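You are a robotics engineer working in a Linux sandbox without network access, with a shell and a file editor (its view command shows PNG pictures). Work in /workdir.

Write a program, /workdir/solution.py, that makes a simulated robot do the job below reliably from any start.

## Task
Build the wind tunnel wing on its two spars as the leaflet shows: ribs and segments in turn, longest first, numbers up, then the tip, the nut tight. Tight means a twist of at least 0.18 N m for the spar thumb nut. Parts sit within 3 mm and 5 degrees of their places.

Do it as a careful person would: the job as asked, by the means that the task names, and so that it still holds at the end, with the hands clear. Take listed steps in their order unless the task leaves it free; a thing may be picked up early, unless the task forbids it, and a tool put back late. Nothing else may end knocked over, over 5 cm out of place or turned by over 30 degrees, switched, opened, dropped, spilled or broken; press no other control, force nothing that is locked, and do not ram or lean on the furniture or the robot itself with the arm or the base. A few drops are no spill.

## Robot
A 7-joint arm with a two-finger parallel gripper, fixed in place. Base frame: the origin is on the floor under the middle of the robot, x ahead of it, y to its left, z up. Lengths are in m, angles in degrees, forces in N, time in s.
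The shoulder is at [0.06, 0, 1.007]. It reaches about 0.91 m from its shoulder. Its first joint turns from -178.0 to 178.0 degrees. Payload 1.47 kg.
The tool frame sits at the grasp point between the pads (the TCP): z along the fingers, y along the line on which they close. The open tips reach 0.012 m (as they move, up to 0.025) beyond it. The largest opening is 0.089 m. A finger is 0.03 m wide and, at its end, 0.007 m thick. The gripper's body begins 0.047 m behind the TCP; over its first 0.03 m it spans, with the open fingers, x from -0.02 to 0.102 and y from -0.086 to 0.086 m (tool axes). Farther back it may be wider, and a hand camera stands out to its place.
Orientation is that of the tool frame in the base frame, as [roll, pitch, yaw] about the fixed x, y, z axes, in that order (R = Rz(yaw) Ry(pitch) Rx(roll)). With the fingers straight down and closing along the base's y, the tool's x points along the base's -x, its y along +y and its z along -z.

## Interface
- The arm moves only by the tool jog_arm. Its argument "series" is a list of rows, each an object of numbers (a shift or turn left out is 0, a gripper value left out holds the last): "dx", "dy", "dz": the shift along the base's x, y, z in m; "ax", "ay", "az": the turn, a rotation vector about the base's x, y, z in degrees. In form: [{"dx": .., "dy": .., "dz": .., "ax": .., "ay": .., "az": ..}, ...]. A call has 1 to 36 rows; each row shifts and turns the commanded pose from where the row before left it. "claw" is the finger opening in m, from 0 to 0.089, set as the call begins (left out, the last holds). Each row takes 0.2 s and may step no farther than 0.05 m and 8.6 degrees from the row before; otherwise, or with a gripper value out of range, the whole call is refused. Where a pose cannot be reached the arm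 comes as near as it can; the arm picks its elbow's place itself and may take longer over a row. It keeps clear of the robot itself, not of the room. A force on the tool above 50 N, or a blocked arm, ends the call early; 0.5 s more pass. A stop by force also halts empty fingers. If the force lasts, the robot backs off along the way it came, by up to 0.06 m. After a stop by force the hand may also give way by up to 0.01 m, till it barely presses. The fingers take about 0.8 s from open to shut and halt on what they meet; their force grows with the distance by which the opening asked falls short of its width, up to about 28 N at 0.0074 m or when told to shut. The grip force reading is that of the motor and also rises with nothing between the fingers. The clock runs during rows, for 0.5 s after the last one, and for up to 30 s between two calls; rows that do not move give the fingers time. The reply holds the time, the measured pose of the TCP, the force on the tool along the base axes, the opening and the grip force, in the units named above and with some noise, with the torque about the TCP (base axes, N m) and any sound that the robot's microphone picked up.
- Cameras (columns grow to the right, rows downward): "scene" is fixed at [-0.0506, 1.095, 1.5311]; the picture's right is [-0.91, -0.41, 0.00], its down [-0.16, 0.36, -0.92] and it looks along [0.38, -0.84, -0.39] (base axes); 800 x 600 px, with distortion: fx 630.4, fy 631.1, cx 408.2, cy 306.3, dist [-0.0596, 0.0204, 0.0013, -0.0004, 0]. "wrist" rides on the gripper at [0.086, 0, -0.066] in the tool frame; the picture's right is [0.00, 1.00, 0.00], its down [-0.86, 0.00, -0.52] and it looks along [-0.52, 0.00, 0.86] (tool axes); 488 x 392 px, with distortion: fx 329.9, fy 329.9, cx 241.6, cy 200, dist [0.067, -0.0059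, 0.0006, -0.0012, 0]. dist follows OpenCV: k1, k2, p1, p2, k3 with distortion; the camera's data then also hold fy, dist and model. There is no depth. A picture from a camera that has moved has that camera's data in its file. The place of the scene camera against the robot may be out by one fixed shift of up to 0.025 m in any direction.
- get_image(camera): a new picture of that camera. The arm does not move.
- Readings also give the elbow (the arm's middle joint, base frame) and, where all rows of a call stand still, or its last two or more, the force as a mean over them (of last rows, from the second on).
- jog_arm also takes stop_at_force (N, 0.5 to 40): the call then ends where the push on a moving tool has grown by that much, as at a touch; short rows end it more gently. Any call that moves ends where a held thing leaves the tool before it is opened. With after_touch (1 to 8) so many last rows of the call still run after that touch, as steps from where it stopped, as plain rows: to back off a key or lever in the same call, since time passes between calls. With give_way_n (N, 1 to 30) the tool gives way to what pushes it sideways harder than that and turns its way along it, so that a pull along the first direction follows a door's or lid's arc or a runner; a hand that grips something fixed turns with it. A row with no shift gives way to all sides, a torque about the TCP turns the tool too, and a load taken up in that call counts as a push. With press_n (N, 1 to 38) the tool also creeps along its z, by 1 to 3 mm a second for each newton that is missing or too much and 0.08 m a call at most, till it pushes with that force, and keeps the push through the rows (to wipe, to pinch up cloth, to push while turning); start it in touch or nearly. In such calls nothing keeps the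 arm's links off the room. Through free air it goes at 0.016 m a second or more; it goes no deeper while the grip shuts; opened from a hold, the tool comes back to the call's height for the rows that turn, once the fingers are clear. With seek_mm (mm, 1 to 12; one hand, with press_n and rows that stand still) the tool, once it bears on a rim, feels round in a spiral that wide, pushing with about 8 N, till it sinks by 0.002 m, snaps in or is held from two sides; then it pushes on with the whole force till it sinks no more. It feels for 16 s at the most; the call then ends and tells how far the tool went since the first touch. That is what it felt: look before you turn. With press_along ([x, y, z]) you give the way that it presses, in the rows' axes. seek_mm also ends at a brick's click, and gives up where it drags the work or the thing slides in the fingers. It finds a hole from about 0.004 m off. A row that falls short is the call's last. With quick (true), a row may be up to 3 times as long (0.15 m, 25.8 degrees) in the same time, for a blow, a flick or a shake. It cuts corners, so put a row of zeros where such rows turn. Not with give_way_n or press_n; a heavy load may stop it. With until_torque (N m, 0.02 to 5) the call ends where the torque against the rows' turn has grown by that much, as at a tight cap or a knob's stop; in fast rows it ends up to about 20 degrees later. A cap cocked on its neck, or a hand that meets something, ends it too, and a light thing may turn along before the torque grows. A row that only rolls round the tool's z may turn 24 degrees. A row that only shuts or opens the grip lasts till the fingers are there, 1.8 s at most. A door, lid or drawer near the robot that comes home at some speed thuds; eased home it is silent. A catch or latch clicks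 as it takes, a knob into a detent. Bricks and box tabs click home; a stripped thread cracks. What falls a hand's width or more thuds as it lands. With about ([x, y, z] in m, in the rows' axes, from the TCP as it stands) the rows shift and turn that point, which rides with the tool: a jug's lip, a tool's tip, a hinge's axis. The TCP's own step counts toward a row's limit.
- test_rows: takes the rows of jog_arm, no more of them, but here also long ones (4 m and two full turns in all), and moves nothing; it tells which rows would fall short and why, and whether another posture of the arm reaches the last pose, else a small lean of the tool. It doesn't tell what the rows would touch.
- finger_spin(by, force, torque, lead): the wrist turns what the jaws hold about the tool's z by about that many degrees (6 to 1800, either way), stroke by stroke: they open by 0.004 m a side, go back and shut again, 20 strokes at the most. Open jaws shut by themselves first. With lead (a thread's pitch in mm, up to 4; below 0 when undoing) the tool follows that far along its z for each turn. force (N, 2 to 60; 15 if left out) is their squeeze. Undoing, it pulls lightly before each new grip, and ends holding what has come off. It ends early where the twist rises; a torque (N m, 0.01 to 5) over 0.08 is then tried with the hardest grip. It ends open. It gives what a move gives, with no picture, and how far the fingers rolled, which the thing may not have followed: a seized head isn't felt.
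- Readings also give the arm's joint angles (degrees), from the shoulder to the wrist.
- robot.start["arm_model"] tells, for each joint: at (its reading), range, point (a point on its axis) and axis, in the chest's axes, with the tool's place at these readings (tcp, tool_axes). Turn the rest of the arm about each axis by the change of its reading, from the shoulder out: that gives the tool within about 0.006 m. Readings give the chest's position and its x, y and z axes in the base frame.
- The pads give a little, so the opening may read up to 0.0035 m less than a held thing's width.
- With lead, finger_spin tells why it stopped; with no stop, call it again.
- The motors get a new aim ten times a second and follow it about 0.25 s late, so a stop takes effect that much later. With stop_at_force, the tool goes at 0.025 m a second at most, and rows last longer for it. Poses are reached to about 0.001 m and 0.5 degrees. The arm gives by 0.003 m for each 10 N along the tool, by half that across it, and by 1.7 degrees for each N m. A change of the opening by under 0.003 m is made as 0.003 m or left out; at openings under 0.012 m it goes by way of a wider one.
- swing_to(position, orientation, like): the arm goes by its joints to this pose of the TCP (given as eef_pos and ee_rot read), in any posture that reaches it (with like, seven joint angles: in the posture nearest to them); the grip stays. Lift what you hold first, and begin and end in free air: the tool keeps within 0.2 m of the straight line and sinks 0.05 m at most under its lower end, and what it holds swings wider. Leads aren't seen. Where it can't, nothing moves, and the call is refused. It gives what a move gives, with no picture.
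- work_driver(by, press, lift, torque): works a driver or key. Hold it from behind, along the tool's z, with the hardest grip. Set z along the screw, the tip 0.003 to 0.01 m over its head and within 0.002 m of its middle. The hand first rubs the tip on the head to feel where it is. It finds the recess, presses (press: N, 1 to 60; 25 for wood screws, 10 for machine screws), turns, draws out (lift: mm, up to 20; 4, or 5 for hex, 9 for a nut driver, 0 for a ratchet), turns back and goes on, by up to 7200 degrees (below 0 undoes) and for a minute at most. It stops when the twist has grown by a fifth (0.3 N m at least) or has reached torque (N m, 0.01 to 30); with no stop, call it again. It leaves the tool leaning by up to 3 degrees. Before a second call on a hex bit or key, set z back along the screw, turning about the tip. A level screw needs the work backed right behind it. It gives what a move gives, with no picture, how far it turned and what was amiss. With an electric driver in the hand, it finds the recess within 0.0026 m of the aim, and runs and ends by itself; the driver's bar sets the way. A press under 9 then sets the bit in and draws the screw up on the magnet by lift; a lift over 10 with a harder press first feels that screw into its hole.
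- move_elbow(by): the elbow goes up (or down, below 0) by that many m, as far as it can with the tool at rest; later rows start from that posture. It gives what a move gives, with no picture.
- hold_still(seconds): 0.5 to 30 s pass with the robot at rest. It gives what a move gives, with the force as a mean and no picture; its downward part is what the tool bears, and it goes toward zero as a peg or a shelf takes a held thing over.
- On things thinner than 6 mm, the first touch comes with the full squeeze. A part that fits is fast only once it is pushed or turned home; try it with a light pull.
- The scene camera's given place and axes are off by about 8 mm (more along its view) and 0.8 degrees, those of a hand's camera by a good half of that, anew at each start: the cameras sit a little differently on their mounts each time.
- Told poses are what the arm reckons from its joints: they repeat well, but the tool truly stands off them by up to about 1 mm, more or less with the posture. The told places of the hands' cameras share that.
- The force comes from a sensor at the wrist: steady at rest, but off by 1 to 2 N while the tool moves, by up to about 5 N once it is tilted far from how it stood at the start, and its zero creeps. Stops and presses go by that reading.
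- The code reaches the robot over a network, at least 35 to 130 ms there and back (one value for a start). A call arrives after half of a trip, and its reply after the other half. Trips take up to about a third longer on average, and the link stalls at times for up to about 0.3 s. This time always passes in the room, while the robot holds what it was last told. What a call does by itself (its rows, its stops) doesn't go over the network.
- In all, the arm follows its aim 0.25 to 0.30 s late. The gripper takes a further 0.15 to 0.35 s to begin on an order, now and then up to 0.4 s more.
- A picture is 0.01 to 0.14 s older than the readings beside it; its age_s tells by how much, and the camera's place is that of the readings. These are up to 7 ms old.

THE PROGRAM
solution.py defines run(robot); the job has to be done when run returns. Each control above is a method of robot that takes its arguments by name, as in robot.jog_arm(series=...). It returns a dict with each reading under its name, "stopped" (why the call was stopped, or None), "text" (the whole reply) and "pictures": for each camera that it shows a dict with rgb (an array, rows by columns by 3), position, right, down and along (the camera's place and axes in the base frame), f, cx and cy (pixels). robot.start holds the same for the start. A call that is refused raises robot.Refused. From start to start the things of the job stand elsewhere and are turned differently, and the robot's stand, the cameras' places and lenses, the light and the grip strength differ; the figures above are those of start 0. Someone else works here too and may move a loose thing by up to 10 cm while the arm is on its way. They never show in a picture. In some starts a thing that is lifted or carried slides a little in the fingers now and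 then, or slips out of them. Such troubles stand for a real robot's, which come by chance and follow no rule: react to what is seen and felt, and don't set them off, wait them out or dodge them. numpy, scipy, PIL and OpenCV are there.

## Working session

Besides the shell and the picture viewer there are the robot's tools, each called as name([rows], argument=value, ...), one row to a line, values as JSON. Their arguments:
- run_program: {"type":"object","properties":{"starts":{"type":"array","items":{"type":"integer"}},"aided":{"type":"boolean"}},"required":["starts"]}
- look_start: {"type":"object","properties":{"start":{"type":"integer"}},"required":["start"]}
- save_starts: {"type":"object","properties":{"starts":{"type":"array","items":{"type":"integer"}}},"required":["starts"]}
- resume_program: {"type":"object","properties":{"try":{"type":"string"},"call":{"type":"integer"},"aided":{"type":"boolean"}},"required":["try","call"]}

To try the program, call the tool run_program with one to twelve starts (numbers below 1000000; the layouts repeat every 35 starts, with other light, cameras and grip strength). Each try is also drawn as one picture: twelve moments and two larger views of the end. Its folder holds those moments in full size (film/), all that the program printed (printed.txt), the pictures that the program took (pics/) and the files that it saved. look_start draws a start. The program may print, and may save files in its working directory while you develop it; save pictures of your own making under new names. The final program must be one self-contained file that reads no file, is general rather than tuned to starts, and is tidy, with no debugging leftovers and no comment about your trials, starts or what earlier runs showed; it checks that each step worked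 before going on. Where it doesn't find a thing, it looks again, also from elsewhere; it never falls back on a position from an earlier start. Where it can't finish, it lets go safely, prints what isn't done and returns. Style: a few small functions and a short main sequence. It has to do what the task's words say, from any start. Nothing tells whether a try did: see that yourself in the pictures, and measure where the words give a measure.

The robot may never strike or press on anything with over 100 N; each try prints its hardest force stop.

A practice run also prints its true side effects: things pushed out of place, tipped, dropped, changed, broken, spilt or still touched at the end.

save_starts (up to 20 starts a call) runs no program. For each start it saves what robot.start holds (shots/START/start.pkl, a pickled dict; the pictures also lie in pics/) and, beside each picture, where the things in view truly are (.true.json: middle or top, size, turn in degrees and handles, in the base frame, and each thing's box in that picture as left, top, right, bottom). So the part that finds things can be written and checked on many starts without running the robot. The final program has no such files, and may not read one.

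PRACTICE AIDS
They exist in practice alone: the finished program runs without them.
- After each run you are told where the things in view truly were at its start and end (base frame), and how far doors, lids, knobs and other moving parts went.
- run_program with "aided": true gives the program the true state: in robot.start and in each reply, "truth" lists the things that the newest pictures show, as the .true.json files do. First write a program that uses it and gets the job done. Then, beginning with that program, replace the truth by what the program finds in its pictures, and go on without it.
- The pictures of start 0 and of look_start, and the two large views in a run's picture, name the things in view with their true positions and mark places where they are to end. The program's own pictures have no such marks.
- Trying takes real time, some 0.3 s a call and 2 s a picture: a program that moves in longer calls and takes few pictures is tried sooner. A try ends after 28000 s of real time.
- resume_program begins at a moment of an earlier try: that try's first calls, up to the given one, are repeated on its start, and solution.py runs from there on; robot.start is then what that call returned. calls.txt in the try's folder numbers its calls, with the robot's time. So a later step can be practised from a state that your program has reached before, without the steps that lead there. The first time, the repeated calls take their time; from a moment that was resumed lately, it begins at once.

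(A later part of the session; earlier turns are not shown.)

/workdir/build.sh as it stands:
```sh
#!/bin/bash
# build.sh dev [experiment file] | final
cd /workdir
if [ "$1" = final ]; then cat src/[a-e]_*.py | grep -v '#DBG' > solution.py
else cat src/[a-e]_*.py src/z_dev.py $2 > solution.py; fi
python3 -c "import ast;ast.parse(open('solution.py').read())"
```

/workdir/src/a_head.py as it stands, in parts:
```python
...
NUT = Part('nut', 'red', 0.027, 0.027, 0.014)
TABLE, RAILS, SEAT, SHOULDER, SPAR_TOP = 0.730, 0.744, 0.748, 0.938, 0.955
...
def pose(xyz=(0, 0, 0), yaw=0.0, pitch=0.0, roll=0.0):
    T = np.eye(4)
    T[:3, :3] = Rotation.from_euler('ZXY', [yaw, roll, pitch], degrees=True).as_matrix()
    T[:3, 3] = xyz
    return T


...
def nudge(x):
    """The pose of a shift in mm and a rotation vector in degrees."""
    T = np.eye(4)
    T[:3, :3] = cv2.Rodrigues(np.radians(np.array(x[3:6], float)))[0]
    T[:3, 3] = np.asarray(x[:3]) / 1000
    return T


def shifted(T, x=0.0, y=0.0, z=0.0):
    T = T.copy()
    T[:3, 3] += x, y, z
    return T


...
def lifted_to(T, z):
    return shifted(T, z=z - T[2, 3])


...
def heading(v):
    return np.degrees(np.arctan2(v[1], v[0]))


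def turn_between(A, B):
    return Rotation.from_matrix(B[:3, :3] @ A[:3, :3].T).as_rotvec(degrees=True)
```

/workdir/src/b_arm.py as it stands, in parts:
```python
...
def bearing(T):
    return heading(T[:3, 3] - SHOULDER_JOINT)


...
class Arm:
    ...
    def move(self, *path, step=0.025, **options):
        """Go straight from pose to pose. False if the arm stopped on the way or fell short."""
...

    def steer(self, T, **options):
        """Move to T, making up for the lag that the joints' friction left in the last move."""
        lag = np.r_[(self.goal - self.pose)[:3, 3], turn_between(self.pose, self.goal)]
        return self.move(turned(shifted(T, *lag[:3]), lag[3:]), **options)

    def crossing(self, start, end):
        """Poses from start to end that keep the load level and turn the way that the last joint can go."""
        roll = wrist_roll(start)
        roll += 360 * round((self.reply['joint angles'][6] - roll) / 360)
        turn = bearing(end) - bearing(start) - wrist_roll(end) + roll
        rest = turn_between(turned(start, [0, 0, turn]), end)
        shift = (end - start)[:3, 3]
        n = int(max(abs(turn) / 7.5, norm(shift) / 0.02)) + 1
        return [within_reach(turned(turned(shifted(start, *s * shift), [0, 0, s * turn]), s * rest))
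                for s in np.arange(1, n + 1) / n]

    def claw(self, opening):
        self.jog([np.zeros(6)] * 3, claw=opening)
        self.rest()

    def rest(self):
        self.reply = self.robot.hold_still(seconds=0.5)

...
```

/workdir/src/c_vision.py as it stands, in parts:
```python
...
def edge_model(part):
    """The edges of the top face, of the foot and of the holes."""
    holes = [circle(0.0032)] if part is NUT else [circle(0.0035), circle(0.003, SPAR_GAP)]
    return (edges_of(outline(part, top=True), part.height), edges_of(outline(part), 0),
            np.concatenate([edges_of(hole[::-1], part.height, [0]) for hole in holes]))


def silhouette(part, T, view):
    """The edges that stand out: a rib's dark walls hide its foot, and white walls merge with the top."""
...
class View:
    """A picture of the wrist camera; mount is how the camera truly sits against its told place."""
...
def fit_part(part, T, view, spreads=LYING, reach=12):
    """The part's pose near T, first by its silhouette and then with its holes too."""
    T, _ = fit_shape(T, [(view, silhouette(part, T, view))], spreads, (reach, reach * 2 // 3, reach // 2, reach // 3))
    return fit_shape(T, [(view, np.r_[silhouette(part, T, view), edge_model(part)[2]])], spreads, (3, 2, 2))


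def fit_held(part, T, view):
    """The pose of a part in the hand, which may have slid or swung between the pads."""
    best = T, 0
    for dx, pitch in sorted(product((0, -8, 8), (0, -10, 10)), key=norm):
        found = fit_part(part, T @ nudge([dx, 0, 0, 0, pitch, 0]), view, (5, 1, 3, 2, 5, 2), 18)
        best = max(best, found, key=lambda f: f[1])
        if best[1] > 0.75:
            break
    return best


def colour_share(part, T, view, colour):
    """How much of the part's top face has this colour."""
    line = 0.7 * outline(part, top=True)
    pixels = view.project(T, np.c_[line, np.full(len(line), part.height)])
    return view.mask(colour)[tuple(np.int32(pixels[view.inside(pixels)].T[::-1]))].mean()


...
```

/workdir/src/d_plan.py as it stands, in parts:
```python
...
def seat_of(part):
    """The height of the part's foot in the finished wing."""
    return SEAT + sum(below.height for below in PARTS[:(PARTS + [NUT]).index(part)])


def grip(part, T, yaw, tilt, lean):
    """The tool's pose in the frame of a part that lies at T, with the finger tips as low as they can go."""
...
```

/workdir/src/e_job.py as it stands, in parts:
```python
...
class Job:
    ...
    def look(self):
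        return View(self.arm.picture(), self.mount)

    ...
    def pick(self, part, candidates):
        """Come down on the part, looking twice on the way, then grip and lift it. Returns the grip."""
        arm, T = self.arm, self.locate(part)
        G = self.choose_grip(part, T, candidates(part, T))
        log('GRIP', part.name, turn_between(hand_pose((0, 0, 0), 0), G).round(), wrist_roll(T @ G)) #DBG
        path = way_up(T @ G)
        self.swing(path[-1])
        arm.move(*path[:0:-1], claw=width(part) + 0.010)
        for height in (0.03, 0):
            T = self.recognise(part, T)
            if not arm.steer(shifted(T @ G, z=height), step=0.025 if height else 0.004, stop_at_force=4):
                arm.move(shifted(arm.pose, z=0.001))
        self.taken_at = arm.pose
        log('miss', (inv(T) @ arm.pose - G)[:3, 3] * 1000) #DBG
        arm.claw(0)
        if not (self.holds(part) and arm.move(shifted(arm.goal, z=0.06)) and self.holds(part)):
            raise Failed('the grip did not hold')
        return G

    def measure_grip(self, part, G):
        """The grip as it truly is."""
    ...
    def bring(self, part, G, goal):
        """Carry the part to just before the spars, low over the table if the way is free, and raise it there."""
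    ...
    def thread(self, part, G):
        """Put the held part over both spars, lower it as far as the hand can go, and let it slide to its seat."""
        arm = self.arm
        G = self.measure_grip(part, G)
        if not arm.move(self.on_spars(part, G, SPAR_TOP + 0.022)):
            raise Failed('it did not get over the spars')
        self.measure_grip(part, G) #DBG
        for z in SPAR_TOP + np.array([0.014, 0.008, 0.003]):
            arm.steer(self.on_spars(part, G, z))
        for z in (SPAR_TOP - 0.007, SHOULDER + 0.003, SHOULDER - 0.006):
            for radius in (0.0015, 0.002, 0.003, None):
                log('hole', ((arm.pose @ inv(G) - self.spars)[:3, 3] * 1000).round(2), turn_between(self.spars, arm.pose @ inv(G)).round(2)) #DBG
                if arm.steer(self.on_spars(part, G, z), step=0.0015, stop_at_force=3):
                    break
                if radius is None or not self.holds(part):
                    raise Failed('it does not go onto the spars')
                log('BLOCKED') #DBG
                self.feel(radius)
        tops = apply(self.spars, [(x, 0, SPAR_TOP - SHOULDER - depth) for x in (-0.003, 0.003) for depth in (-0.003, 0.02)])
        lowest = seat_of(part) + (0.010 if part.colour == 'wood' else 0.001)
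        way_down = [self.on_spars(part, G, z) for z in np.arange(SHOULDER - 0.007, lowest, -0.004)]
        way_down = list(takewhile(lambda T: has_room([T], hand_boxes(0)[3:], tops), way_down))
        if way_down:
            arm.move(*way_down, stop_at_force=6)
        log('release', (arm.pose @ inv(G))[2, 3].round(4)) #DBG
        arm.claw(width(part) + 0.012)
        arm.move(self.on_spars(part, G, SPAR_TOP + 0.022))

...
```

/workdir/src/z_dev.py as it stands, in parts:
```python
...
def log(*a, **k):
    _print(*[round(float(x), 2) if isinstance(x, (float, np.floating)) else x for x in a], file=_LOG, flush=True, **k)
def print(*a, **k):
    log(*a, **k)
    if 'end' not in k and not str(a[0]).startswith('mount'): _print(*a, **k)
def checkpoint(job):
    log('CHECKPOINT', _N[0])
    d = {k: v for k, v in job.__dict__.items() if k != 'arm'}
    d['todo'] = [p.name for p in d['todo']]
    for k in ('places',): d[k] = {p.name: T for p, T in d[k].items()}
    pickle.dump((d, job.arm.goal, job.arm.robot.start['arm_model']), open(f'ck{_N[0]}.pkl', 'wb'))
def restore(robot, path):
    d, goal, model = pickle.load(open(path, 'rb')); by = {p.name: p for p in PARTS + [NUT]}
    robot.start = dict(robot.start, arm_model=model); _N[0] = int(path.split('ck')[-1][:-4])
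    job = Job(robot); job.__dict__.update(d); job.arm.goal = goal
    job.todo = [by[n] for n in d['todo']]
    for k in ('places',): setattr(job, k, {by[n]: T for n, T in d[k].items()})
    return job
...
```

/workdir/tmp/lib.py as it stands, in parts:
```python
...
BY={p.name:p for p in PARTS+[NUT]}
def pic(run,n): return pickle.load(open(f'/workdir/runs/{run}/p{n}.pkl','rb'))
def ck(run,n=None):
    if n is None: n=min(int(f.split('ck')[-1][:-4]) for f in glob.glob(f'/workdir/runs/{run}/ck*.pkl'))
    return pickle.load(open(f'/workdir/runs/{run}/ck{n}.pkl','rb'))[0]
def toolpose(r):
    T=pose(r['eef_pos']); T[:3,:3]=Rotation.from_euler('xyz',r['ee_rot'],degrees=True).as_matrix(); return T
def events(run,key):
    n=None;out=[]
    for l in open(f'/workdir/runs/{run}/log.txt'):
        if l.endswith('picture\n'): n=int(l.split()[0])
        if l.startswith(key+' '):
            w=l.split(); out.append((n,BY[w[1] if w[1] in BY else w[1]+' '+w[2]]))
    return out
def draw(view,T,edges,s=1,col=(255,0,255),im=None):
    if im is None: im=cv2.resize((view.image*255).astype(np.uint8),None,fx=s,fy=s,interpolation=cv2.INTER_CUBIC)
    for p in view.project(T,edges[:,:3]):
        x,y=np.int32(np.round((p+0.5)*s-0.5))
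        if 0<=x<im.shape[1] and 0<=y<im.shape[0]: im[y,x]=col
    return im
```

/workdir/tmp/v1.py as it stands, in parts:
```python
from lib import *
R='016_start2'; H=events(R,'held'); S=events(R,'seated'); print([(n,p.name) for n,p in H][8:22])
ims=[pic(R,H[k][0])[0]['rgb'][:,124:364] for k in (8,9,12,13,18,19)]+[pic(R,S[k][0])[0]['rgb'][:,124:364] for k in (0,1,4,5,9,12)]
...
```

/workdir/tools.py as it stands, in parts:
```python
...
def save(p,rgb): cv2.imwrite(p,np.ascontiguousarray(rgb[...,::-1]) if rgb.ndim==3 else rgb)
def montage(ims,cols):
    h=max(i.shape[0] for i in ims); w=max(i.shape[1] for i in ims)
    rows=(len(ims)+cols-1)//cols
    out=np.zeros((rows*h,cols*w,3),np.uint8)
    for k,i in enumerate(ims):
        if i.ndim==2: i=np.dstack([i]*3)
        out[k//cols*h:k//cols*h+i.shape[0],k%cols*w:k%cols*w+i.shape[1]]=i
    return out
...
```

View /workdir/tmp/m.png

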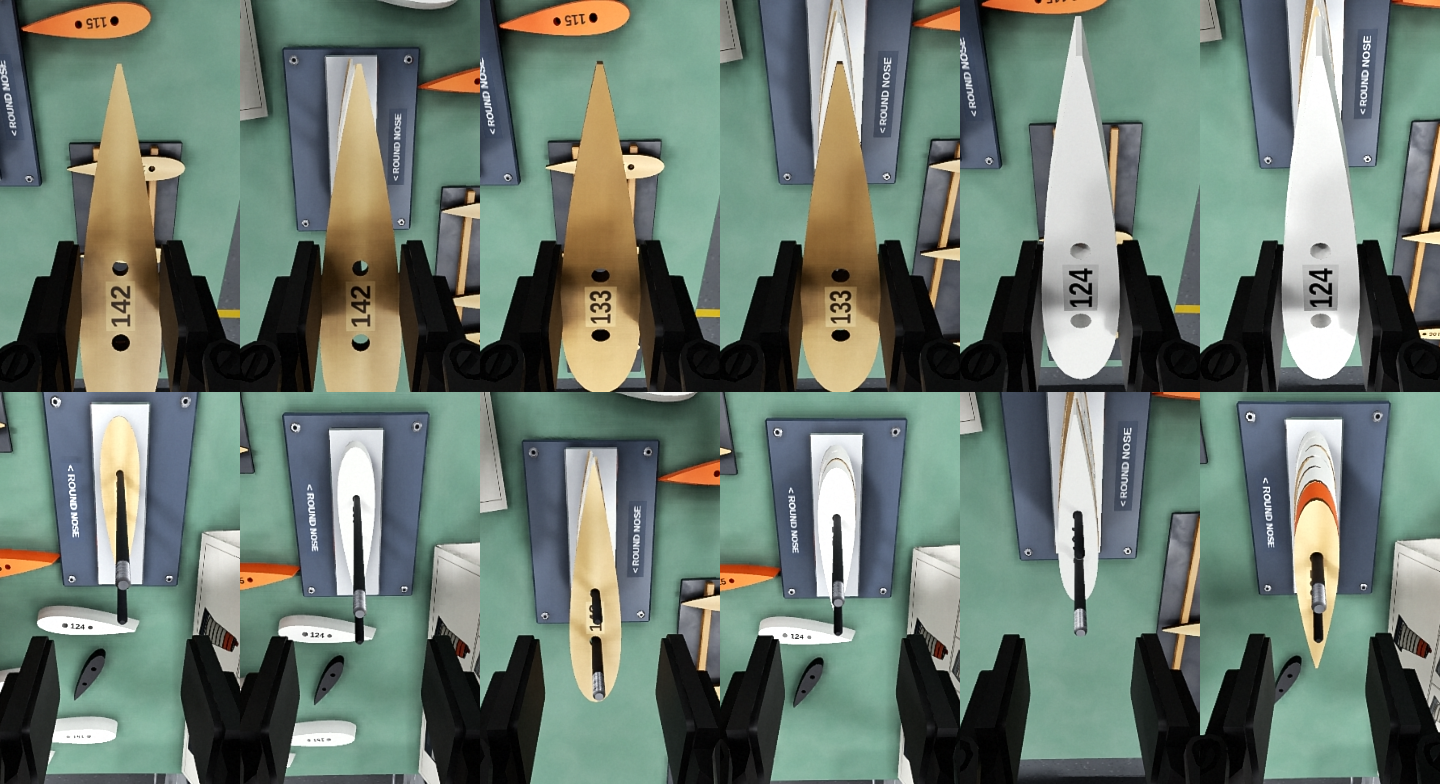

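```bash
cd /workdir && cat > tmp/v2.py <<'E'
from lib import *
R='016_start2'; M=ck(R)['mount']
p=BY['rib 142']; G=grip(p,pose((0,0,RAILS)),180,0,0); ims=[]
for n in (189,192):
    P,r=pic(R,n); v=View(P,M); T0=toolpose(r)@inv(G)
    for dx,pitch in ((0,0),(0,10),(-8,10),(0,20),(-8,20),(0,28)):
        T=T0@nudge([dx,0,0,0,pitch,0]); out=[]
        for k in range(3):
            T,s=fit_part(p,T,v,(5,1,3,2,5,2),18); D=inv(T0)@T
            out.append(f'{(D[:3,3]*1000).round(1)} {turn_between(np.eye(4),D).round(1)} {s:.2f}')
        print(n,dx,pitch,*out,sep=' | ')
    ims.append(draw(v,T,np.r_[edge_model(p)[0],edge_model(p)[2]],2)[:,300:680])
save('tmp/m.png',montage(ims,2))
E
python3 tmp/v2.py
cat > tmp/exp.py <<'E'


def nut_grips(part, T):
    return [pose(yaw=bearing(T) + d - heading(T[:, 0])) @ grip(NUT, T, 180, -t, 0) for t in (0, 6, 12, 18) for d in (0, 30, -30, 60, -60, 90, -90)]

def experiment(robot):
    job = restore(robot, '/workdir/runs/016_start2/ck521.pkl'); arm = job.arm
    base = arm.goal
    for gain, wait in ((0, 0), (0, 1), (0.5, 0), (0.5, 1), (1, 1)):
        errs = []
        for rep in range(3):
            arm.move(shifted(base, x=-0.05, y=0.01 * (rep - 1), z=0.04)); arm.move(shifted(base, z=0.04))
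            for z in (0.032, 0.026, 0.021, 0.011, 0.004):
                T = shifted(base, z=z)
                if wait: arm.rest()
                lag = (arm.goal - arm.pose)[:3, 3] * gain
                arm.move(shifted(T, *lag), step=0.025 if z > 0.02 else 0.0015)
                errs.append((arm.pose - T)[:2, 3] * 1000)
        errs = np.array(errs).reshape(3, 5, 2)
        log('gain', gain, wait, 'rms per step', np.sqrt((errs ** 2).sum(2).mean(0)).round(2), 'mean', errs[:, 2:].mean((0, 1)).round(2))
    G = job.pick(NUT, nut_grips)
    def at(G, z, angle=0):
        return pose((*job.spars[:2, 3], z), bearing(job.spars) + angle - heading(G[:, 0])) @ G
    job.bring(NUT, G, at(G, SHOULDER, 60) @ inv(G))
    G = job.measure_grip(NUT, G)
    arm.move(at(G, SPAR_TOP + 0.022, 60))
    for z in (0.012, 0.006, 0.003): arm.move(at(G, SPAR_TOP + z, 60))
    job.look()
    job.G = G
    checkpoint(job)
    arm.move(at(G, SPAR_TOP - 0.008, 60), step=0.001, stop_at_force=3); arm.rest()
    log('nut z', (arm.pose @ inv(G))[:3, 3])
    job.look()
    for k in range(3):
        arm.reply = robot.finger_spin(by=720, force=20, torque=0.25, lead=1)
        log(arm.reply['text'][-600:])
        log('nut z', (arm.pose @ inv(G))[:3, 3])
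    job.look()
E
./build.sh dev tmp/exp.py
```

```text
189 | 0 | 0 | [-5.2 -0.4  1.5] [ 0.5 12.2  0.1] 0.63 | [-5.2 -0.4  0.1] [ 0.8 15.5 -0. ] 0.62 | [-4.  -0.4  0.1] [ 0.8 20.6 -0.1] 0.83
189 | 0 | 10 | [-5.3 -0.4  0.1] [ 0.3 14.6  0.1] 0.62 | [-4.  -0.4  0.1] [ 0.4 20.6 -0. ] 0.84 | [-4.  -0.4  0.2] [ 0.4 20.6 -0. ] 0.83
189 | -8 | 10 | [-5.4 -0.4  0. ] [ 0.4 14.4  0.1] 0.62 | [-4.1 -0.4  0.1] [ 0.7 20.6 -0.1] 0.83 | [-4.  -0.4  0.2] [ 0.5 20.6 -0. ] 0.83
189 | 0 | 20 | [-4.  -0.4  0.2] [ 0.1 20.6  0. ] 0.83 | [-4.  -0.4  0.2] [ 0.1 20.6  0. ] 0.83 | [-4.  -0.4  0.2] [ 0.1 20.6  0. ] 0.83
189 | -8 | 20 | [-4.  -0.4  0.1] [ 0.1 20.6  0. ] 0.83 | [-4.  -0.4  0.1] [ 0.1 20.6  0. ] 0.83 | [-4.  -0.4  0.2] [ 0.1 20.6  0. ] 0.83
189 | 0 | 28 | [-2.9 -0.4  0.5] [ 0.6 23.8 -0.1] 0.66 | [-3.9 -0.4  0.2] [ 0.5 20.8 -0. ] 0.84 | [-4.  -0.4  0.1] [ 0.4 20.6 -0. ] 0.83
192 | 0 | 0 | [-3.1 -0.4  0.2] [ 0.4 10.9  0.5] 0.40 | [-4.  -1.6  6.3] [ 1.7 18.2  1.8] 0.32 | [-2.1 -1.1  4.4] [ 1.9 15.4  1. ] 0.30
192 | 0 | 10 | [-2.7 -0.3  2.9] [0.  7.  0.5] 0.35 | [-10.8  -2.2   7.8] [1.8 7.3 2.9] 0.28 | [-11.5  -2.1   8.2] [ 1.7 12.   2.9] 0.31
192 | -8 | 10 | [-14.3  -1.3   4. ] [ 4.3 -4.1  2.7] 0.37 | [-17.4  -2.4   9.6] [3.5 3.5 3.8] 0.32 | [-18.6  -2.6  11.7] [3.4 8.4 3.9] 0.35
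192 | 0 | 20 | [-2.3 -1.4  6.9] [ 0.5 38.2  1.8] 0.43 | [-0.3 -1.3  3.8] [ 0.1 34.   2.5] 0.28 | [-0.1 -0.4  2.8] [-0.1 23.1  0.6] 0.39
192 | -8 | 20 | [-5.1 -0.5  1.5] [ 0.  13.1  0.1] 0.61 | [-4.1 -1.5  5.2] [ 1.  16.   1.7] 0.32 | [-4.4 -1.7  6.4] [ 2.2 13.4  1.8] 0.33
192 | 0 | 28 | [-16.4  -0.6  19.7] [-0.1 15.8  0.4] 0.30 | [-4.4 -0.4  4.1] [0.6 3.9 0.2] 0.43 | [-4.3 -0.4  3.4] [0.2 4.4 0.1] 0.49
```

resume_program(try="016_start2", call=521)

```text
start 2: the program ran to its end; ended at 1063 s after 163 calls; force stops 0; side effects: none; picture: runs/017_start2/film.png
truly, at the start (base frame, m): first wing rib middle [0.491, 0.188, 0.746], turned 0.0 degrees; first wing segment middle [0.39, -0.137, 0.74], turned 86.0 degrees; second wing rib middle [0.49, 0.306, 0.746], turned 0.0 degrees; second wing segment middle [0.572, -0.458, 0.741], turned -179.0 degrees; third wing rib middle [0.492, 0.011, 0.746], turned 0.0 degrees; third wing segment middle [0.481, -0.363, 0.74], turned 21.0 degrees; fourth wing rib middle [0.491, 0.129, 0.746], turned 0.0 degrees; fourth wing segment middle [0.479, -0.523, 0.74], turned 1.0 degrees; fifth wing rib middle [0.492, -0.048, 0.746], turned 0.0 degrees; fifth wing segment middle [0.613, -0.258, 0.74], turned -6.0 degrees; sixth wing rib middle [0.491, 0.07, 0.746], turned 0.0 degrees; sixth wing segment middle [0.528, -0.18, 0.74], turned 5.0 degrees; seventh wing rib middle [0.49, 0.247, 0.746], turned 0.0 degrees; seventh wing segment middle [0.44, -0.287, 0.74], turned 10.0 degrees; wing tip middle [0.607, -0.353, 0.736], turned -117.0 degrees; spar thumb nut middle [0.437, -0.45, 0.737], turned 65.0 degrees
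truly, at the end (base frame, m): first wing rib middle [0.651, -0.12, 0.75], turned -89.0 degrees; first wing segment middle [0.651, -0.12, 0.763], turned -90.0 degrees; second wing rib middle [0.65, -0.119, 0.776], turned -92.0 degrees; second wing segment middle [0.651, -0.118, 0.789], turned -91.0 degrees; third wing rib middle [0.651, -0.116, 0.802], turned -90.0 degrees; third wing segment middle [0.65, -0.116, 0.815], turned -91.0 degrees; fourth wing rib middle [0.652, -0.115, 0.828], turned -88.0 degrees; fourth wing segment middle [0.651, -0.115, 0.841], turned -90.0 degrees; fifth wing rib middle [0.651, -0.112, 0.854], turned -90.0 degrees; fifth wing segment middle [0.652, -0.112, 0.867], turned -89.0 degrees; sixth wing rib middle [0.651, -0.11, 0.879], turned -89.0 degrees; sixth wing segment middle [0.651, -0.11, 0.892], turned -90.0 degrees; seventh wing rib middle [0.651, -0.108, 0.905], turned -90.0 degrees; seventh wing segment middle [0.651, -0.108, 0.918], turned -90.0 degrees; wing tip middle [0.651, -0.107, 0.935], turned -90.0 degrees; spar thumb nut middle [0.517, -0.09, 0.743], turned 175.0 degrees
Traceback (most recent call last):
  File "solution.py", line 783, in run
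    (globals().get('experiment') or _run)(Spy(robot))
    ~~~~~~~~~~~~~~~~~~~~~~~~~~~~~~~~~~~~~^^^^^^^^^^^^
  File "solution.py", line 809, in experiment
    job.bring(NUT, G, at(G, SHOULDER, 60) @ inv(G))
    ~~~~~~~~~^^^^^^^^^^^^^^^^^^^^^^^^^^^^^^^^^^^^^^
  File "solution.py", line 677, in bring
    raise Failed('it did not get to the spars')
<run_path>.Failed: it did not get to the spars
```

View /workdir/tmp/m.png

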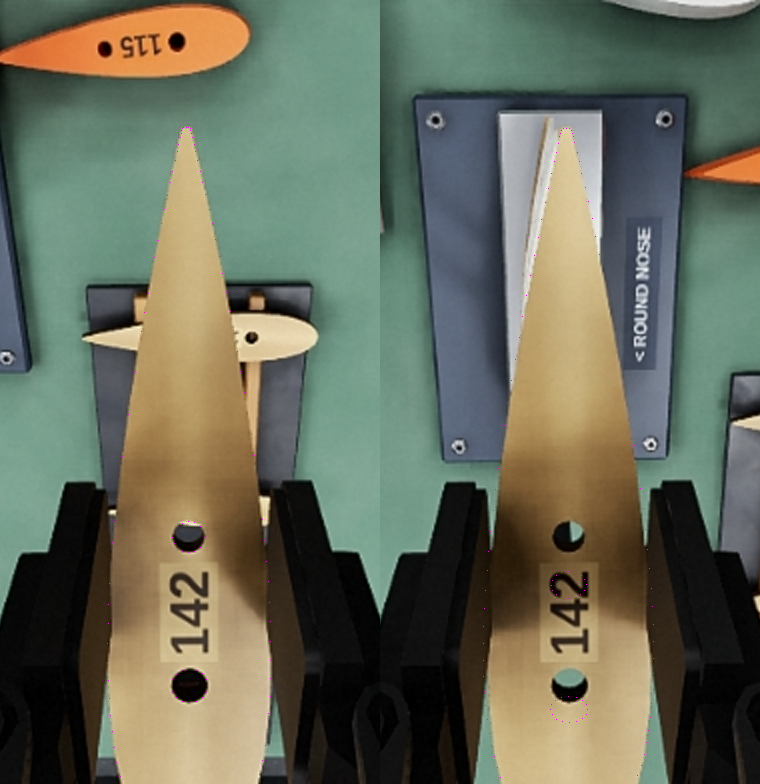

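```bash
cd /workdir && grep '^gain' runs/017_start2/log.txt; sed -n '/^GRIP nut/,$p' runs/017_start2/log.txt | grep -v 'picture' | cut -c1-330 | head -16; cat > tmp/v1.py <<'E'
from lib import *
R='017_start2'; H=events(R,'seen')
save('tmp/m.png',montage([pic(R,n)[0]['rgb'] for n,_ in H],2))
E
python3 tmp/v1.py
```

```text
gain 0 0 rms per step [0.41 0.46 0.48 0.36 0.29] mean [ 0.04 -0.  ]
gain 0 1 rms per step [0.4  0.36 0.23 0.23 0.27] mean [0.02 0.09]
gain 0.5 0 rms per step [0.44 0.6  0.4  0.25 0.26] mean [0.18 0.01]
gain 0.5 1 rms per step [0.42 0.46 0.64 0.84 0.74] mean [ 0.53 -0.17]
gain 1 1 rms per step [0.67 0.5  0.51 0.61 0.61] mean [-0.14  0.11]
GRIP nut [  0.   0. 129.] 0.0
  672 jog_ 9 t 1039.8 [0.6515, -0.0918, 1.0869] F [-0.3, 0.5, 0.0] T [-0.08, -0.03, 0.0] op 33.4 0.0 q [-16, 28, 12, 59, -6, 93, -95]  
  673 swin 0 t 1042.5 [0.4356, -0.4514, 1.0502] F [0.0, 0.7, 0.0] T [-0.11, 0.01, -0.01] op 33.4 0.1 q [-48, 23, -4, 74, 2, 84, -1]  
  674 jog_ 13 t 1045.7 [0.4358, -0.4522, 0.8366] F [0.1, 0.5, 0.2] T [-0.1, 0.03, 0.0] op 36.5 0.0 q [-49, 30, -1, 98, 1, 52, -1]  
  675 hold 0 t 1046.8 [0.4357, -0.452, 0.8368] F [-0.1, 0.5, -0.1] T [-0.09, -0.01, 0.0] op 36.5 0.0 q [-49, 30, -1, 98, 1, 52, -1]  
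seen nut [ 0.4362 -0.4514  0.73  ] 6.0 0.78 []
  677 jog_ 3 t 1049.5 [0.4362, -0.451, 0.7864] F [-0.3, 0.3, 0.1] T [-0.07, -0.04, 0.0] op 36.5 0.1 q [-50, 35, -1, 99, 0, 46, -5]  
  678 hold 0 t 1050.6 [0.4361, -0.4509, 0.7861] F [-0.5, 0.4, 0.1] T [-0.07, -0.06, 0.0] op 36.5 0.0 q [-50, 35, -1, 99, 0, 46, -5]  
seen nut [ 0.4356 -0.451   0.73  ] 5.37 0.79 []
  680 jog_ 8 t 1052.9 [0.4357, -0.4507, 0.7567] F [-0.2, 0.2, -0.2] T [-0.06, -0.01, 0.02] op 36.5 0.1 q [-49, 38, -1, 99, 1, 42, -5]  
miss [0.1694 0.3167 0.3844]
  681 jog_ 3 t 1054.7 [0.4357, -0.4508, 0.7567] F [-0.3, 0.4, 0.0] T [-0.08, -0.03, 0.01] op 25.1 20.2 q [-49, 38, -1, 99, 1, 42, -5]  
  682 hold 0 t 1055.8 [0.4357, -0.4508, 0.7567] F [-0.1, 0.3, 0.0] T [-0.06, 0.0, 0.01] op 25.1 20.1 q [-49, 38, -1, 99, 1, 42, -5]  
  683 jog_ 3 t 1057.0 [0.4352, -0.4506, 0.816] F [-0.1, 0.5, -0.1] T [-0.11, -0.01, -0.02] op 25.1 20.1 q [-49, 32, -1, 98, 1, 50, -5]  
  684 jog_ 27 t 1062.7 [0.5004, -0.0853, 0.9787] F [-0.1, 0.6, 0.8] T [-0.09, 0.02, -0.01] op 0.0 16.6 q [-38, -5, 26, 120, 3, 64, -65] stopped in row 26: the held thing left the tool; the commanded pose is now the measured one {'heard': 'thud', 'stopped in row 26': 'the held thing left the tool; the commanded pose is now the me
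Traceback (most recent call last):
```

View /workdir/tmp/m.png

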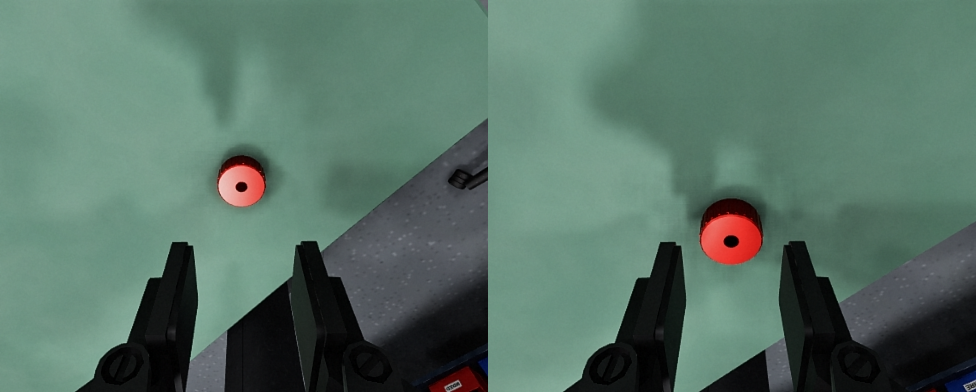

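```bash
cd /workdir && ls runs/017_start2/film | tail -3; cat > tmp/v2.py <<'E'
from lib import *
R='016_start2'; C=ck(R); M=C['mount']; SP=C['spars']
for n,p in events(R,'seated'):
    P,r=pic(R,n); v=View(P,M); out=[]
    for z in np.arange(0.90,max(0.84,seat_of(p)+0.015),-0.015):
        best=max((fit_part(p,lifted_to(SP,z)@pose(pitch=a),v,(0.5,0.5,8,0.3,4,1)) for a in (0,)),key=lambda f:f[1])
        out.append(f'{best[0][2,3]:.3f}:{best[1]:.2f}')
    print(p.name,round(seat_of(p),3),*out)
E
python3 tmp/v2.py; python3 -c "
import cv2
im=cv2.imread('runs/017_start2/film.png'); cv2.imwrite('tmp/m.png',im[600:,700:1220])"
```

```text
09_855s.png
10_949s.png
11_1063s.png
rib 160 0.748 0.865:0.22 0.859:0.22 0.847:0.23 0.835:0.24 0.830:0.27
segment 160 0.753 0.886:0.21 0.860:0.21 0.838:0.25 0.832:0.29 0.824:0.25
rib 151 0.774 0.872:0.23 0.855:0.20 0.848:0.26 0.840:0.27 0.838:0.26
segment 151 0.779 0.881:0.22 0.852:0.22 0.842:0.25 0.837:0.26 0.831:0.30
rib 142 0.8 0.900:0.68 0.891:0.44 0.874:0.44 0.843:0.36 0.812:0.37
segment 142 0.805 0.878:0.22 0.855:0.27 0.855:0.27 0.846:0.29 0.824:0.40
rib 133 0.826 0.873:0.30 0.867:0.28 0.841:0.29 0.827:0.35
segment 133 0.831 0.873:0.22 0.868:0.29 0.867:0.30 0.842:0.32
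rib 124 0.852 0.863:0.35 0.853:0.58 0.853:0.57
segment 124 0.857 0.888:0.41 0.867:0.47
rib 115 0.878 0.878:0.57
segment 115 0.883 0.883:0.78
rib 106 0.904
segment 106 0.909
tip 0.93
```

View /workdir/tmp/m.png

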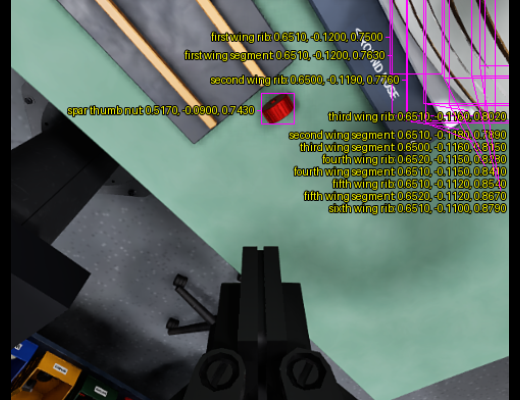

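```bash
cd /workdir && python3 - <<'E'
p='src/b_arm.py'; s=open(p).read()
a=s.index('    def steer('); b=s.index('    def crossing(')
s=s[:a]+s[b:]
open(p,'w').write(s)
p='src/c_vision.py'; s=open(p).read()
a=s.index('def fit_held'); b=s.index('def colour_share')
s=s[:a]+'''def fit_held(part, T, view):
    """The pose of a part in the hand, which may have slid or swung between the pads."""
    spreads, fits = (5, 1, 3, 2, 5, 2), []
    for dx, pitch in sorted(product((0, -8, 8), (0, 8, -8, 16, -16, 24, -24, 32)), key=norm):
        fits.append(fit_part(part, T @ nudge([dx, 0, 0, 0, pitch, 0]), view, spreads, 18))
        if fits[-1][1] > 0.8:
            break
    return max(fits, key=lambda found: found[1])


'''+s[b:]
open(p,'w').write(s)
p='src/e_job.py'; s=open(p).read()
s=s.replace('arm.steer(','arm.move(')
s=s.replace('        self.measure_grip(part, G) #DBG\n','')
open(p,'w').write(s)
E
python3 - <<'E'
s=open('/workdir/tmp/exp.py').read()
a=s.index('    base = arm.goal'); b=s.index('    G = job.pick')
open('/workdir/tmp/exp.py','w').write(s[:a]+s[b:])
E
./build.sh dev tmp/exp.py
```

```text
(no output)
```

resume_program(try="016_start2", call=521)

```text
start 2: the program ran to its end; ended at 1042 s after 30 calls; force stops 0; side effects: none; picture: runs/018_start2/film.png
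truly, at the start (base frame, m): first wing rib middle [0.491, 0.188, 0.746], turned 0.0 degrees; first wing segment middle [0.39, -0.137, 0.74], turned 86.0 degrees; second wing rib middle [0.49, 0.306, 0.746], turned 0.0 degrees; second wing segment middle [0.572, -0.458, 0.741], turned -179.0 degrees; third wing rib middle [0.492, 0.011, 0.746], turned 0.0 degrees; third wing segment middle [0.481, -0.363, 0.74], turned 21.0 degrees; fourth wing rib middle [0.491, 0.129, 0.746], turned 0.0 degrees; fourth wing segment middle [0.479, -0.523, 0.74], turned 1.0 degrees; fifth wing rib middle [0.492, -0.048, 0.746], turned 0.0 degrees; fifth wing segment middle [0.613, -0.258, 0.74], turned -6.0 degrees; sixth wing rib middle [0.491, 0.07, 0.746], turned 0.0 degrees; sixth wing segment middle [0.528, -0.18, 0.74], turned 5.0 degrees; seventh wing rib middle [0.49, 0.247, 0.746], turned 0.0 degrees; seventh wing segment middle [0.44, -0.287, 0.74], turned 10.0 degrees; wing tip middle [0.607, -0.353, 0.736], turned -117.0 degrees; spar thumb nut middle [0.437, -0.45, 0.737], turned 65.0 degrees
truly, at the end (base frame, m): first wing rib middle [0.651, -0.12, 0.75], turned -89.0 degrees; first wing segment middle [0.651, -0.12, 0.763], turned -90.0 degrees; second wing rib middle [0.65, -0.119, 0.776], turned -92.0 degrees; second wing segment middle [0.651, -0.118, 0.789], turned -91.0 degrees; third wing rib middle [0.651, -0.116, 0.802], turned -90.0 degrees; third wing segment middle [0.65, -0.116, 0.815], turned -91.0 degrees; fourth wing rib middle [0.652, -0.115, 0.828], turned -88.0 degrees; fourth wing segment middle [0.651, -0.115, 0.841], turned -90.0 degrees; fifth wing rib middle [0.651, -0.112, 0.854], turned -90.0 degrees; fifth wing segment middle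 [0.652, -0.112, 0.867], turned -89.0 degrees; sixth wing rib middle [0.651, -0.11, 0.879], turned -89.0 degrees; sixth wing segment middle [0.651, -0.11, 0.892], turned -90.0 degrees; seventh wing rib middle [0.651, -0.108, 0.905], turned -90.0 degrees; seventh wing segment middle [0.651, -0.108, 0.918], turned -90.0 degrees; wing tip middle [0.651, -0.107, 0.935], turned -90.0 degrees; spar thumb nut middle [0.651, -0.085, 0.949], turned 164.0 degrees
```

```bash
cd /workdir && sed -n '/^miss/,$p' runs/018_start2/log.txt | cut -c1-420; cat > tmp/v1.py <<'E'
from lib import *
R='018_start2'; N=sorted(int(f.split('/p')[-1][:-4]) for f in glob.glob(f'runs/{R}/p[0-9]*.pkl'))[2:]
save('tmp/m.png',montage([cv2.resize(pic(R,n)[0]['rgb'][170:380,150:340],None,fx=1.7,fy=1.7,interpolation=cv2.INTER_CUBIC) for n in N],4))
E
python3 tmp/v1.py
```

```text
miss [-0.0238 -0.3521 -0.2156]
  531 jog_ 3 t 877.1 [0.436, -0.4511, 0.756] F [0.0, 0.3, 0.0] T [-0.05, 0.01, 0.0] op 25.1 20.0 q [-50, 39, 0, 99, 0, 43, -7]  
  532 hold 0 t 878.2 [0.436, -0.4511, 0.756] F [0.0, 0.3, 0.0] T [-0.06, 0.02, 0.0] op 25.1 19.7 q [-50, 39, 0, 99, 0, 43, -7]  
  533 jog_ 3 t 879.5 [0.4358, -0.4506, 0.8155] F [-0.6, 0.0, -0.2] T [-0.02, -0.06, 0.0] op 25.1 20.1 q [-50, 32, -1, 98, 1, 50, -7]  
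  534 jog_ 27 t 885.5 [0.5003, -0.0857, 1.003] F [-0.3, 0.1, -0.4] T [-0.04, -0.02, 0.0] op 25.1 19.7 q [-38, -6, 26, 117, 3, 69, -65]  
  535 hold 0 t 886.6 [0.5006, -0.0857, 1.003] F [-0.3, 0.1, -0.1] T [-0.03, -0.03, 0.0] op 25.1 19.8 q [-38, -6, 26, 117, 3, 69, -65]  
  536 picture
held nut [-0.07  0.99 -0.29] [-0.25 -1.34  0.4 ] 0.78
  537 jog_ 7 t 888.9 [0.652, -0.0853, 1.0032] F [-0.2, 0.6, -0.3] T [-0.11, -0.02, -0.01] op 25.1 20.0 q [-29, 27, 30, 78, -15, 78, -51]  
  538 jog_ 1 t 889.7 [0.652, -0.0852, 0.9939] F [-0.3, 0.3, -0.4] T [-0.07, -0.03, -0.01] op 25.1 20.3 q [-29, 27, 29, 80, -15, 77, -51]  
  539 jog_ 1 t 890.5 [0.652, -0.0851, 0.9875] F [-0.4, 0.3, -0.2] T [-0.06, -0.04, 0.01] op 25.1 19.6 q [-30, 27, 29, 80, -15, 76, -51]  
  540 jog_ 1 t 891.4 [0.652, -0.0851, 0.9844] F [-0.1, 0.4, -0.2] T [-0.08, 0.0, 0.0] op 25.1 20.1 q [-30, 27, 29, 81, -15, 75, -51]  
  541 hold 0 t 892.5 [0.6519, -0.0849, 0.9842] F [-0.1, 0.3, 0.0] T [-0.06, -0.01, 0.01] op 25.1 19.6 q [-30, 27, 29, 81, -15, 75, -51]  
  542 picture
CHECKPOINT 542
  543 jog_ 12 t 895.6 [0.6511, -0.0853, 0.9738] F [-1.5, -0.1, 0.0] T [0.02, 0.03, 0.02] op 24.7 20.2 q [-30, 28, 29, 82, -15, 74, -51]  
  544 hold 0 t 896.6 [0.6511, -0.0853, 0.9738] F [-1.6, -0.1, 0.0] T [0.0, 0.04, 0.01] op 24.7 19.6 q [-30, 28, 29, 82, -15, 74, -51]  
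nut z [ 0.6501 -0.0863  0.9472]
  545 hold 0 t 897.7 [0.6511, -0.0853, 0.9738] F [-1.6, -0.4, 0.1] T [0.04, 0.04, 0.01] op 24.7 19.6 q [-30, 28, 29, 82, -15, 74, -51]  
  546 picture
  547 fing 0 t 940.0 [0.6513, -0.0855, 0.9714] F [-0.4, -0.1, 0.0] T [-0.02, -0.04, 0.01] op 38.4 0.1 q [2, 26, -12, 82, 4, 73, 117]  {'fingers rolled': 720.0, 'strokes': 5}
t: 940.0
eef_pos: [0.6513, -0.0855, 0.9714]
ee_rot: [179.9, -1.3, -128.2]
contact_force: [-0.4, -0.1, 0.0]
mean force: [-0.34, -0.07, 0.0]
wrist_torque: [-0.02, -0.04, 0.01]
opening: 0.0384
grasp_force: 0.1
joint angles: [1.6, 26.2, -12.3, 81.7, 4.5, 73.3, 117.3]
elbow: [0.2361, -0.0061, 1.247]
chest position: [-0.0, -0.0, 1.007]
chest axes: [[1.0, 0.0, 0.0], [0.0, 1.0, 0.0], [0.0, 0.0, 1.0]]
fingers rolled: 720.0
strokes: 5
nut z [ 0.6518 -0.0857  0.9448]
  548 fing 0 t 989.9 [0.652, -0.0849, 0.9695] F [-0.3, 0.2, -0.1] T [-0.03, -0.02, -0.01] op 38.4 0.1 q [6, 27, -18, 81, 8, 74, 116]  {'fingers rolled': 720.0, 'strokes': 5}
t: 989.9
eef_pos: [0.652, -0.0849, 0.9695]
ee_rot: [179.4, -1.2, -128.2]
contact_force: [-0.3, 0.2, -0.1]
mean force: [-0.14, 0.04, -0.25]
wrist_torque: [-0.03, -0.02, -0.01]
opening: 0.0384
grasp_force: 0.1
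joint angles: [5.8, 27.3, -18.1, 81.0, 7.7, 74.1, 115.5]
elbow: [0.24, 0.0022, 1.2441]
chest position: [-0.0, -0.0, 1.007]
chest axes: [[1.0, 0.0, 0.0], [0.0, 1.0, 0.0], [0.0, 0.0, 1.0]]
fingers rolled: 720.0
strokes: 5
nut z [ 0.6524 -0.0849  0.9429]
  549 fing 0 t 1040.8 [0.6511, -0.0857, 0.9682] F [-0.5, 0.5, 0.2] T [-0.09, -0.05, 0.0] op 38.4 0.1 q [7, 28, -20, 81, 9, 75, 115]  {'fingers rolled': 720.0, 'strokes': 5}
t: 1040.8
eef_pos: [0.6511, -0.0857, 0.9682]
ee_rot: [178.9, -1.1, -128.4]
contact_force: [-0.5, 0.5, 0.2]
mean force: [0.19, 0.68, -0.07]
wrist_torque: [-0.09, -0.05, 0.0]
opening: 0.0384
grasp_force: 0.1
joint angles: [6.8, 27.8, -19.9, 80.7, 9.0, 74.7, 114.8]
elbow: [0.241, 0.0039, 1.243]
chest position: [-0.0, -0.0, 1.007]
chest axes: [[1.0, 0.0, 0.0], [0.0, 1.0, 0.0], [0.0, 0.0, 1.0]]
fingers rolled: 720.0
strokes: 5
nut z [ 0.6513 -0.0855  0.9416]
  550 hold 0 t 1041.8 [0.6511, -0.0857, 0.9682] F [-0.4, 0.6, 0.0] T [-0.11, -0.04, 0.0] op 38.4 0.0 q [7, 28, -20, 81, 9, 75, 115]  
  551 picture
```

View /workdir/tmp/m.png

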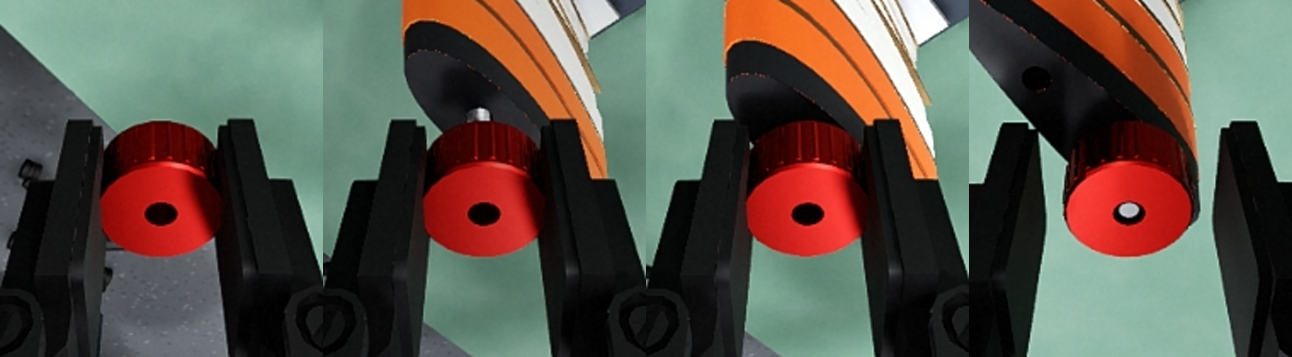

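```bash
cd /workdir && tail -12 runs/018_start2/calls.txt | cut -c1-100; cat > tmp/exp.py <<'E'


def experiment(robot):
    job = restore(robot, '/workdir/runs/018_start2/ck542.pkl'); arm = job.arm; G = job.G
    def at(G, z, angle=0):
        return pose((*job.spars[:2, 3], z), bearing(job.spars) + angle - heading(G[:, 0])) @ G
    arm.move(at(G, SPAR_TOP - 0.008, 60), step=0.001, stop_at_force=3)
    arm.move(at(G, SPAR_TOP - 0.016, 60), step=0.0005, stop_at_force=3); arm.rest()
    z = (arm.pose @ inv(G))[2, 3]
    log('nut z', (arm.pose @ inv(G))[:3, 3])
    for k in range(24):
        ok = arm.move(*[at(G, z - 0.001 * (60 - a) / 360, a) for a in range(55, -61, -5)], until_torque=0.25)
        arm.rest()
        log('stroke', k, ok, (arm.pose @ inv(G))[2, 3].round(4), heading(arm.pose[:, 0]) - bearing(job.spars), arm.reply['contact_force'], arm.reply['wrist_torque'])
        if not ok and arm.reply['wrist_torque'][2] > 0.2: break
        z -= 0.001 / 3
        arm.claw(0.036)
        if k % 4 == 0: job.look()
        arm.move(at(G, z, 0), at(G, z, 60))
        arm.claw(0)
    arm.claw(0.036); job.look()
    arm.move(shifted(arm.goal, z=0.04))
E
./build.sh dev tmp/exp.py
cat > tmp/v2.py <<'E'
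from lib import *
R='018_start2'; M=ck(R)['mount']; ims=[]
G=grip(NUT,pose(),180,0,0)
for n in (536,542):
    P,r=pic(R,n); v=View(P,M); T0=toolpose(r)@inv(G)
    T,s=fit_held(NUT,T0,v); print((inv(T0)@T)[:3,3]*1000,turn_between(np.eye(4),inv(T0)@T),s)
    ims.append(draw(v,T,np.r_[silhouette(NUT,T,v),edge_model(NUT)[2]],6,(255,255,0))[230*6:335*6,195*6:295*6])
save('tmp/m.png',montage(ims,2))
E
python3 tmp/v2.py
```

```text
540 891.4 s jog_arm
541 892.5 s hold_still
542 892.5 s get_image
543 895.6 s jog_arm
544 896.6 s hold_still
545 897.7 s hold_still
546 897.8 s get_image
547 940.0 s finger_spin
548 989.9 s finger_spin
549 1040.8 s finger_spin
550 1041.8 s hold_still
551 1041.9 s get_image
[-0.9023  0.4524 -0.4026] [ 0.3309 -1.2249  0.6948] 0.7721807565643486
[-1.0176 -0.1321  0.0847] [-0.1672 -1.2559 -0.2919] 0.7699817665118304
```

resume_program(try="018_start2", call=542)

```text
start 2: the program ran to its end; ended at 1299 s after 188 calls; force stops 0; side effects: none; picture: runs/019_start2/film.png
truly, at the start (base frame, m): first wing rib middle [0.491, 0.188, 0.746], turned 0.0 degrees; first wing segment middle [0.39, -0.137, 0.74], turned 86.0 degrees; second wing rib middle [0.49, 0.306, 0.746], turned 0.0 degrees; second wing segment middle [0.572, -0.458, 0.741], turned -179.0 degrees; third wing rib middle [0.492, 0.011, 0.746], turned 0.0 degrees; third wing segment middle [0.481, -0.363, 0.74], turned 21.0 degrees; fourth wing rib middle [0.491, 0.129, 0.746], turned 0.0 degrees; fourth wing segment middle [0.479, -0.523, 0.74], turned 1.0 degrees; fifth wing rib middle [0.492, -0.048, 0.746], turned 0.0 degrees; fifth wing segment middle [0.613, -0.258, 0.74], turned -6.0 degrees; sixth wing rib middle [0.491, 0.07, 0.746],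 turned 0.0 degrees; sixth wing segment middle [0.528, -0.18, 0.74], turned 5.0 degrees; seventh wing rib middle [0.49, 0.247, 0.746], turned 0.0 degrees; seventh wing segment middle [0.44, -0.287, 0.74], turned 10.0 degrees; wing tip middle [0.607, -0.353, 0.736], turned -117.0 degrees; spar thumb nut middle [0.437, -0.45, 0.737], turned 65.0 degrees
truly, at the end (base frame, m): first wing rib middle [0.651, -0.12, 0.75], turned -89.0 degrees; first wing segment middle [0.651, -0.12, 0.763], turned -90.0 degrees; second wing rib middle [0.65, -0.119, 0.776], turned -92.0 degrees; second wing segment middle [0.651, -0.118, 0.789], turned -91.0 degrees; third wing rib middle [0.651, -0.116, 0.802], turned -90.0 degrees; third wing segment middle [0.65, -0.116, 0.815], turned -91.0 degrees; fourth wing rib middle [0.652, -0.115, 0.828], turned -88.0 degrees; fourth wing segment middle [0.651, -0.115, 0.841], turned -90.0 degrees; fifth wing rib middle [0.651, -0.112, 0.854], turned -90.0 degrees; fifth wing segment middle [0.652, -0.112, 0.867], turned -89.0 degrees; sixth wing rib middle [0.651, -0.11, 0.879], turned -89.0 degrees; sixth wing segment middle [0.651, -0.11, 0.892], turned -90.0 degrees; seventh wing rib middle [0.651, -0.108, 0.905], turned -90.0 degrees; seventh wing segment middle [0.651, -0.108, 0.918], turned -90.0 degrees; wing tip middle [0.651, -0.107, 0.935], turned -90.0 degrees; spar thumb nut middle [0.435, -0.449, 0.737], turned 69.0 degrees
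```

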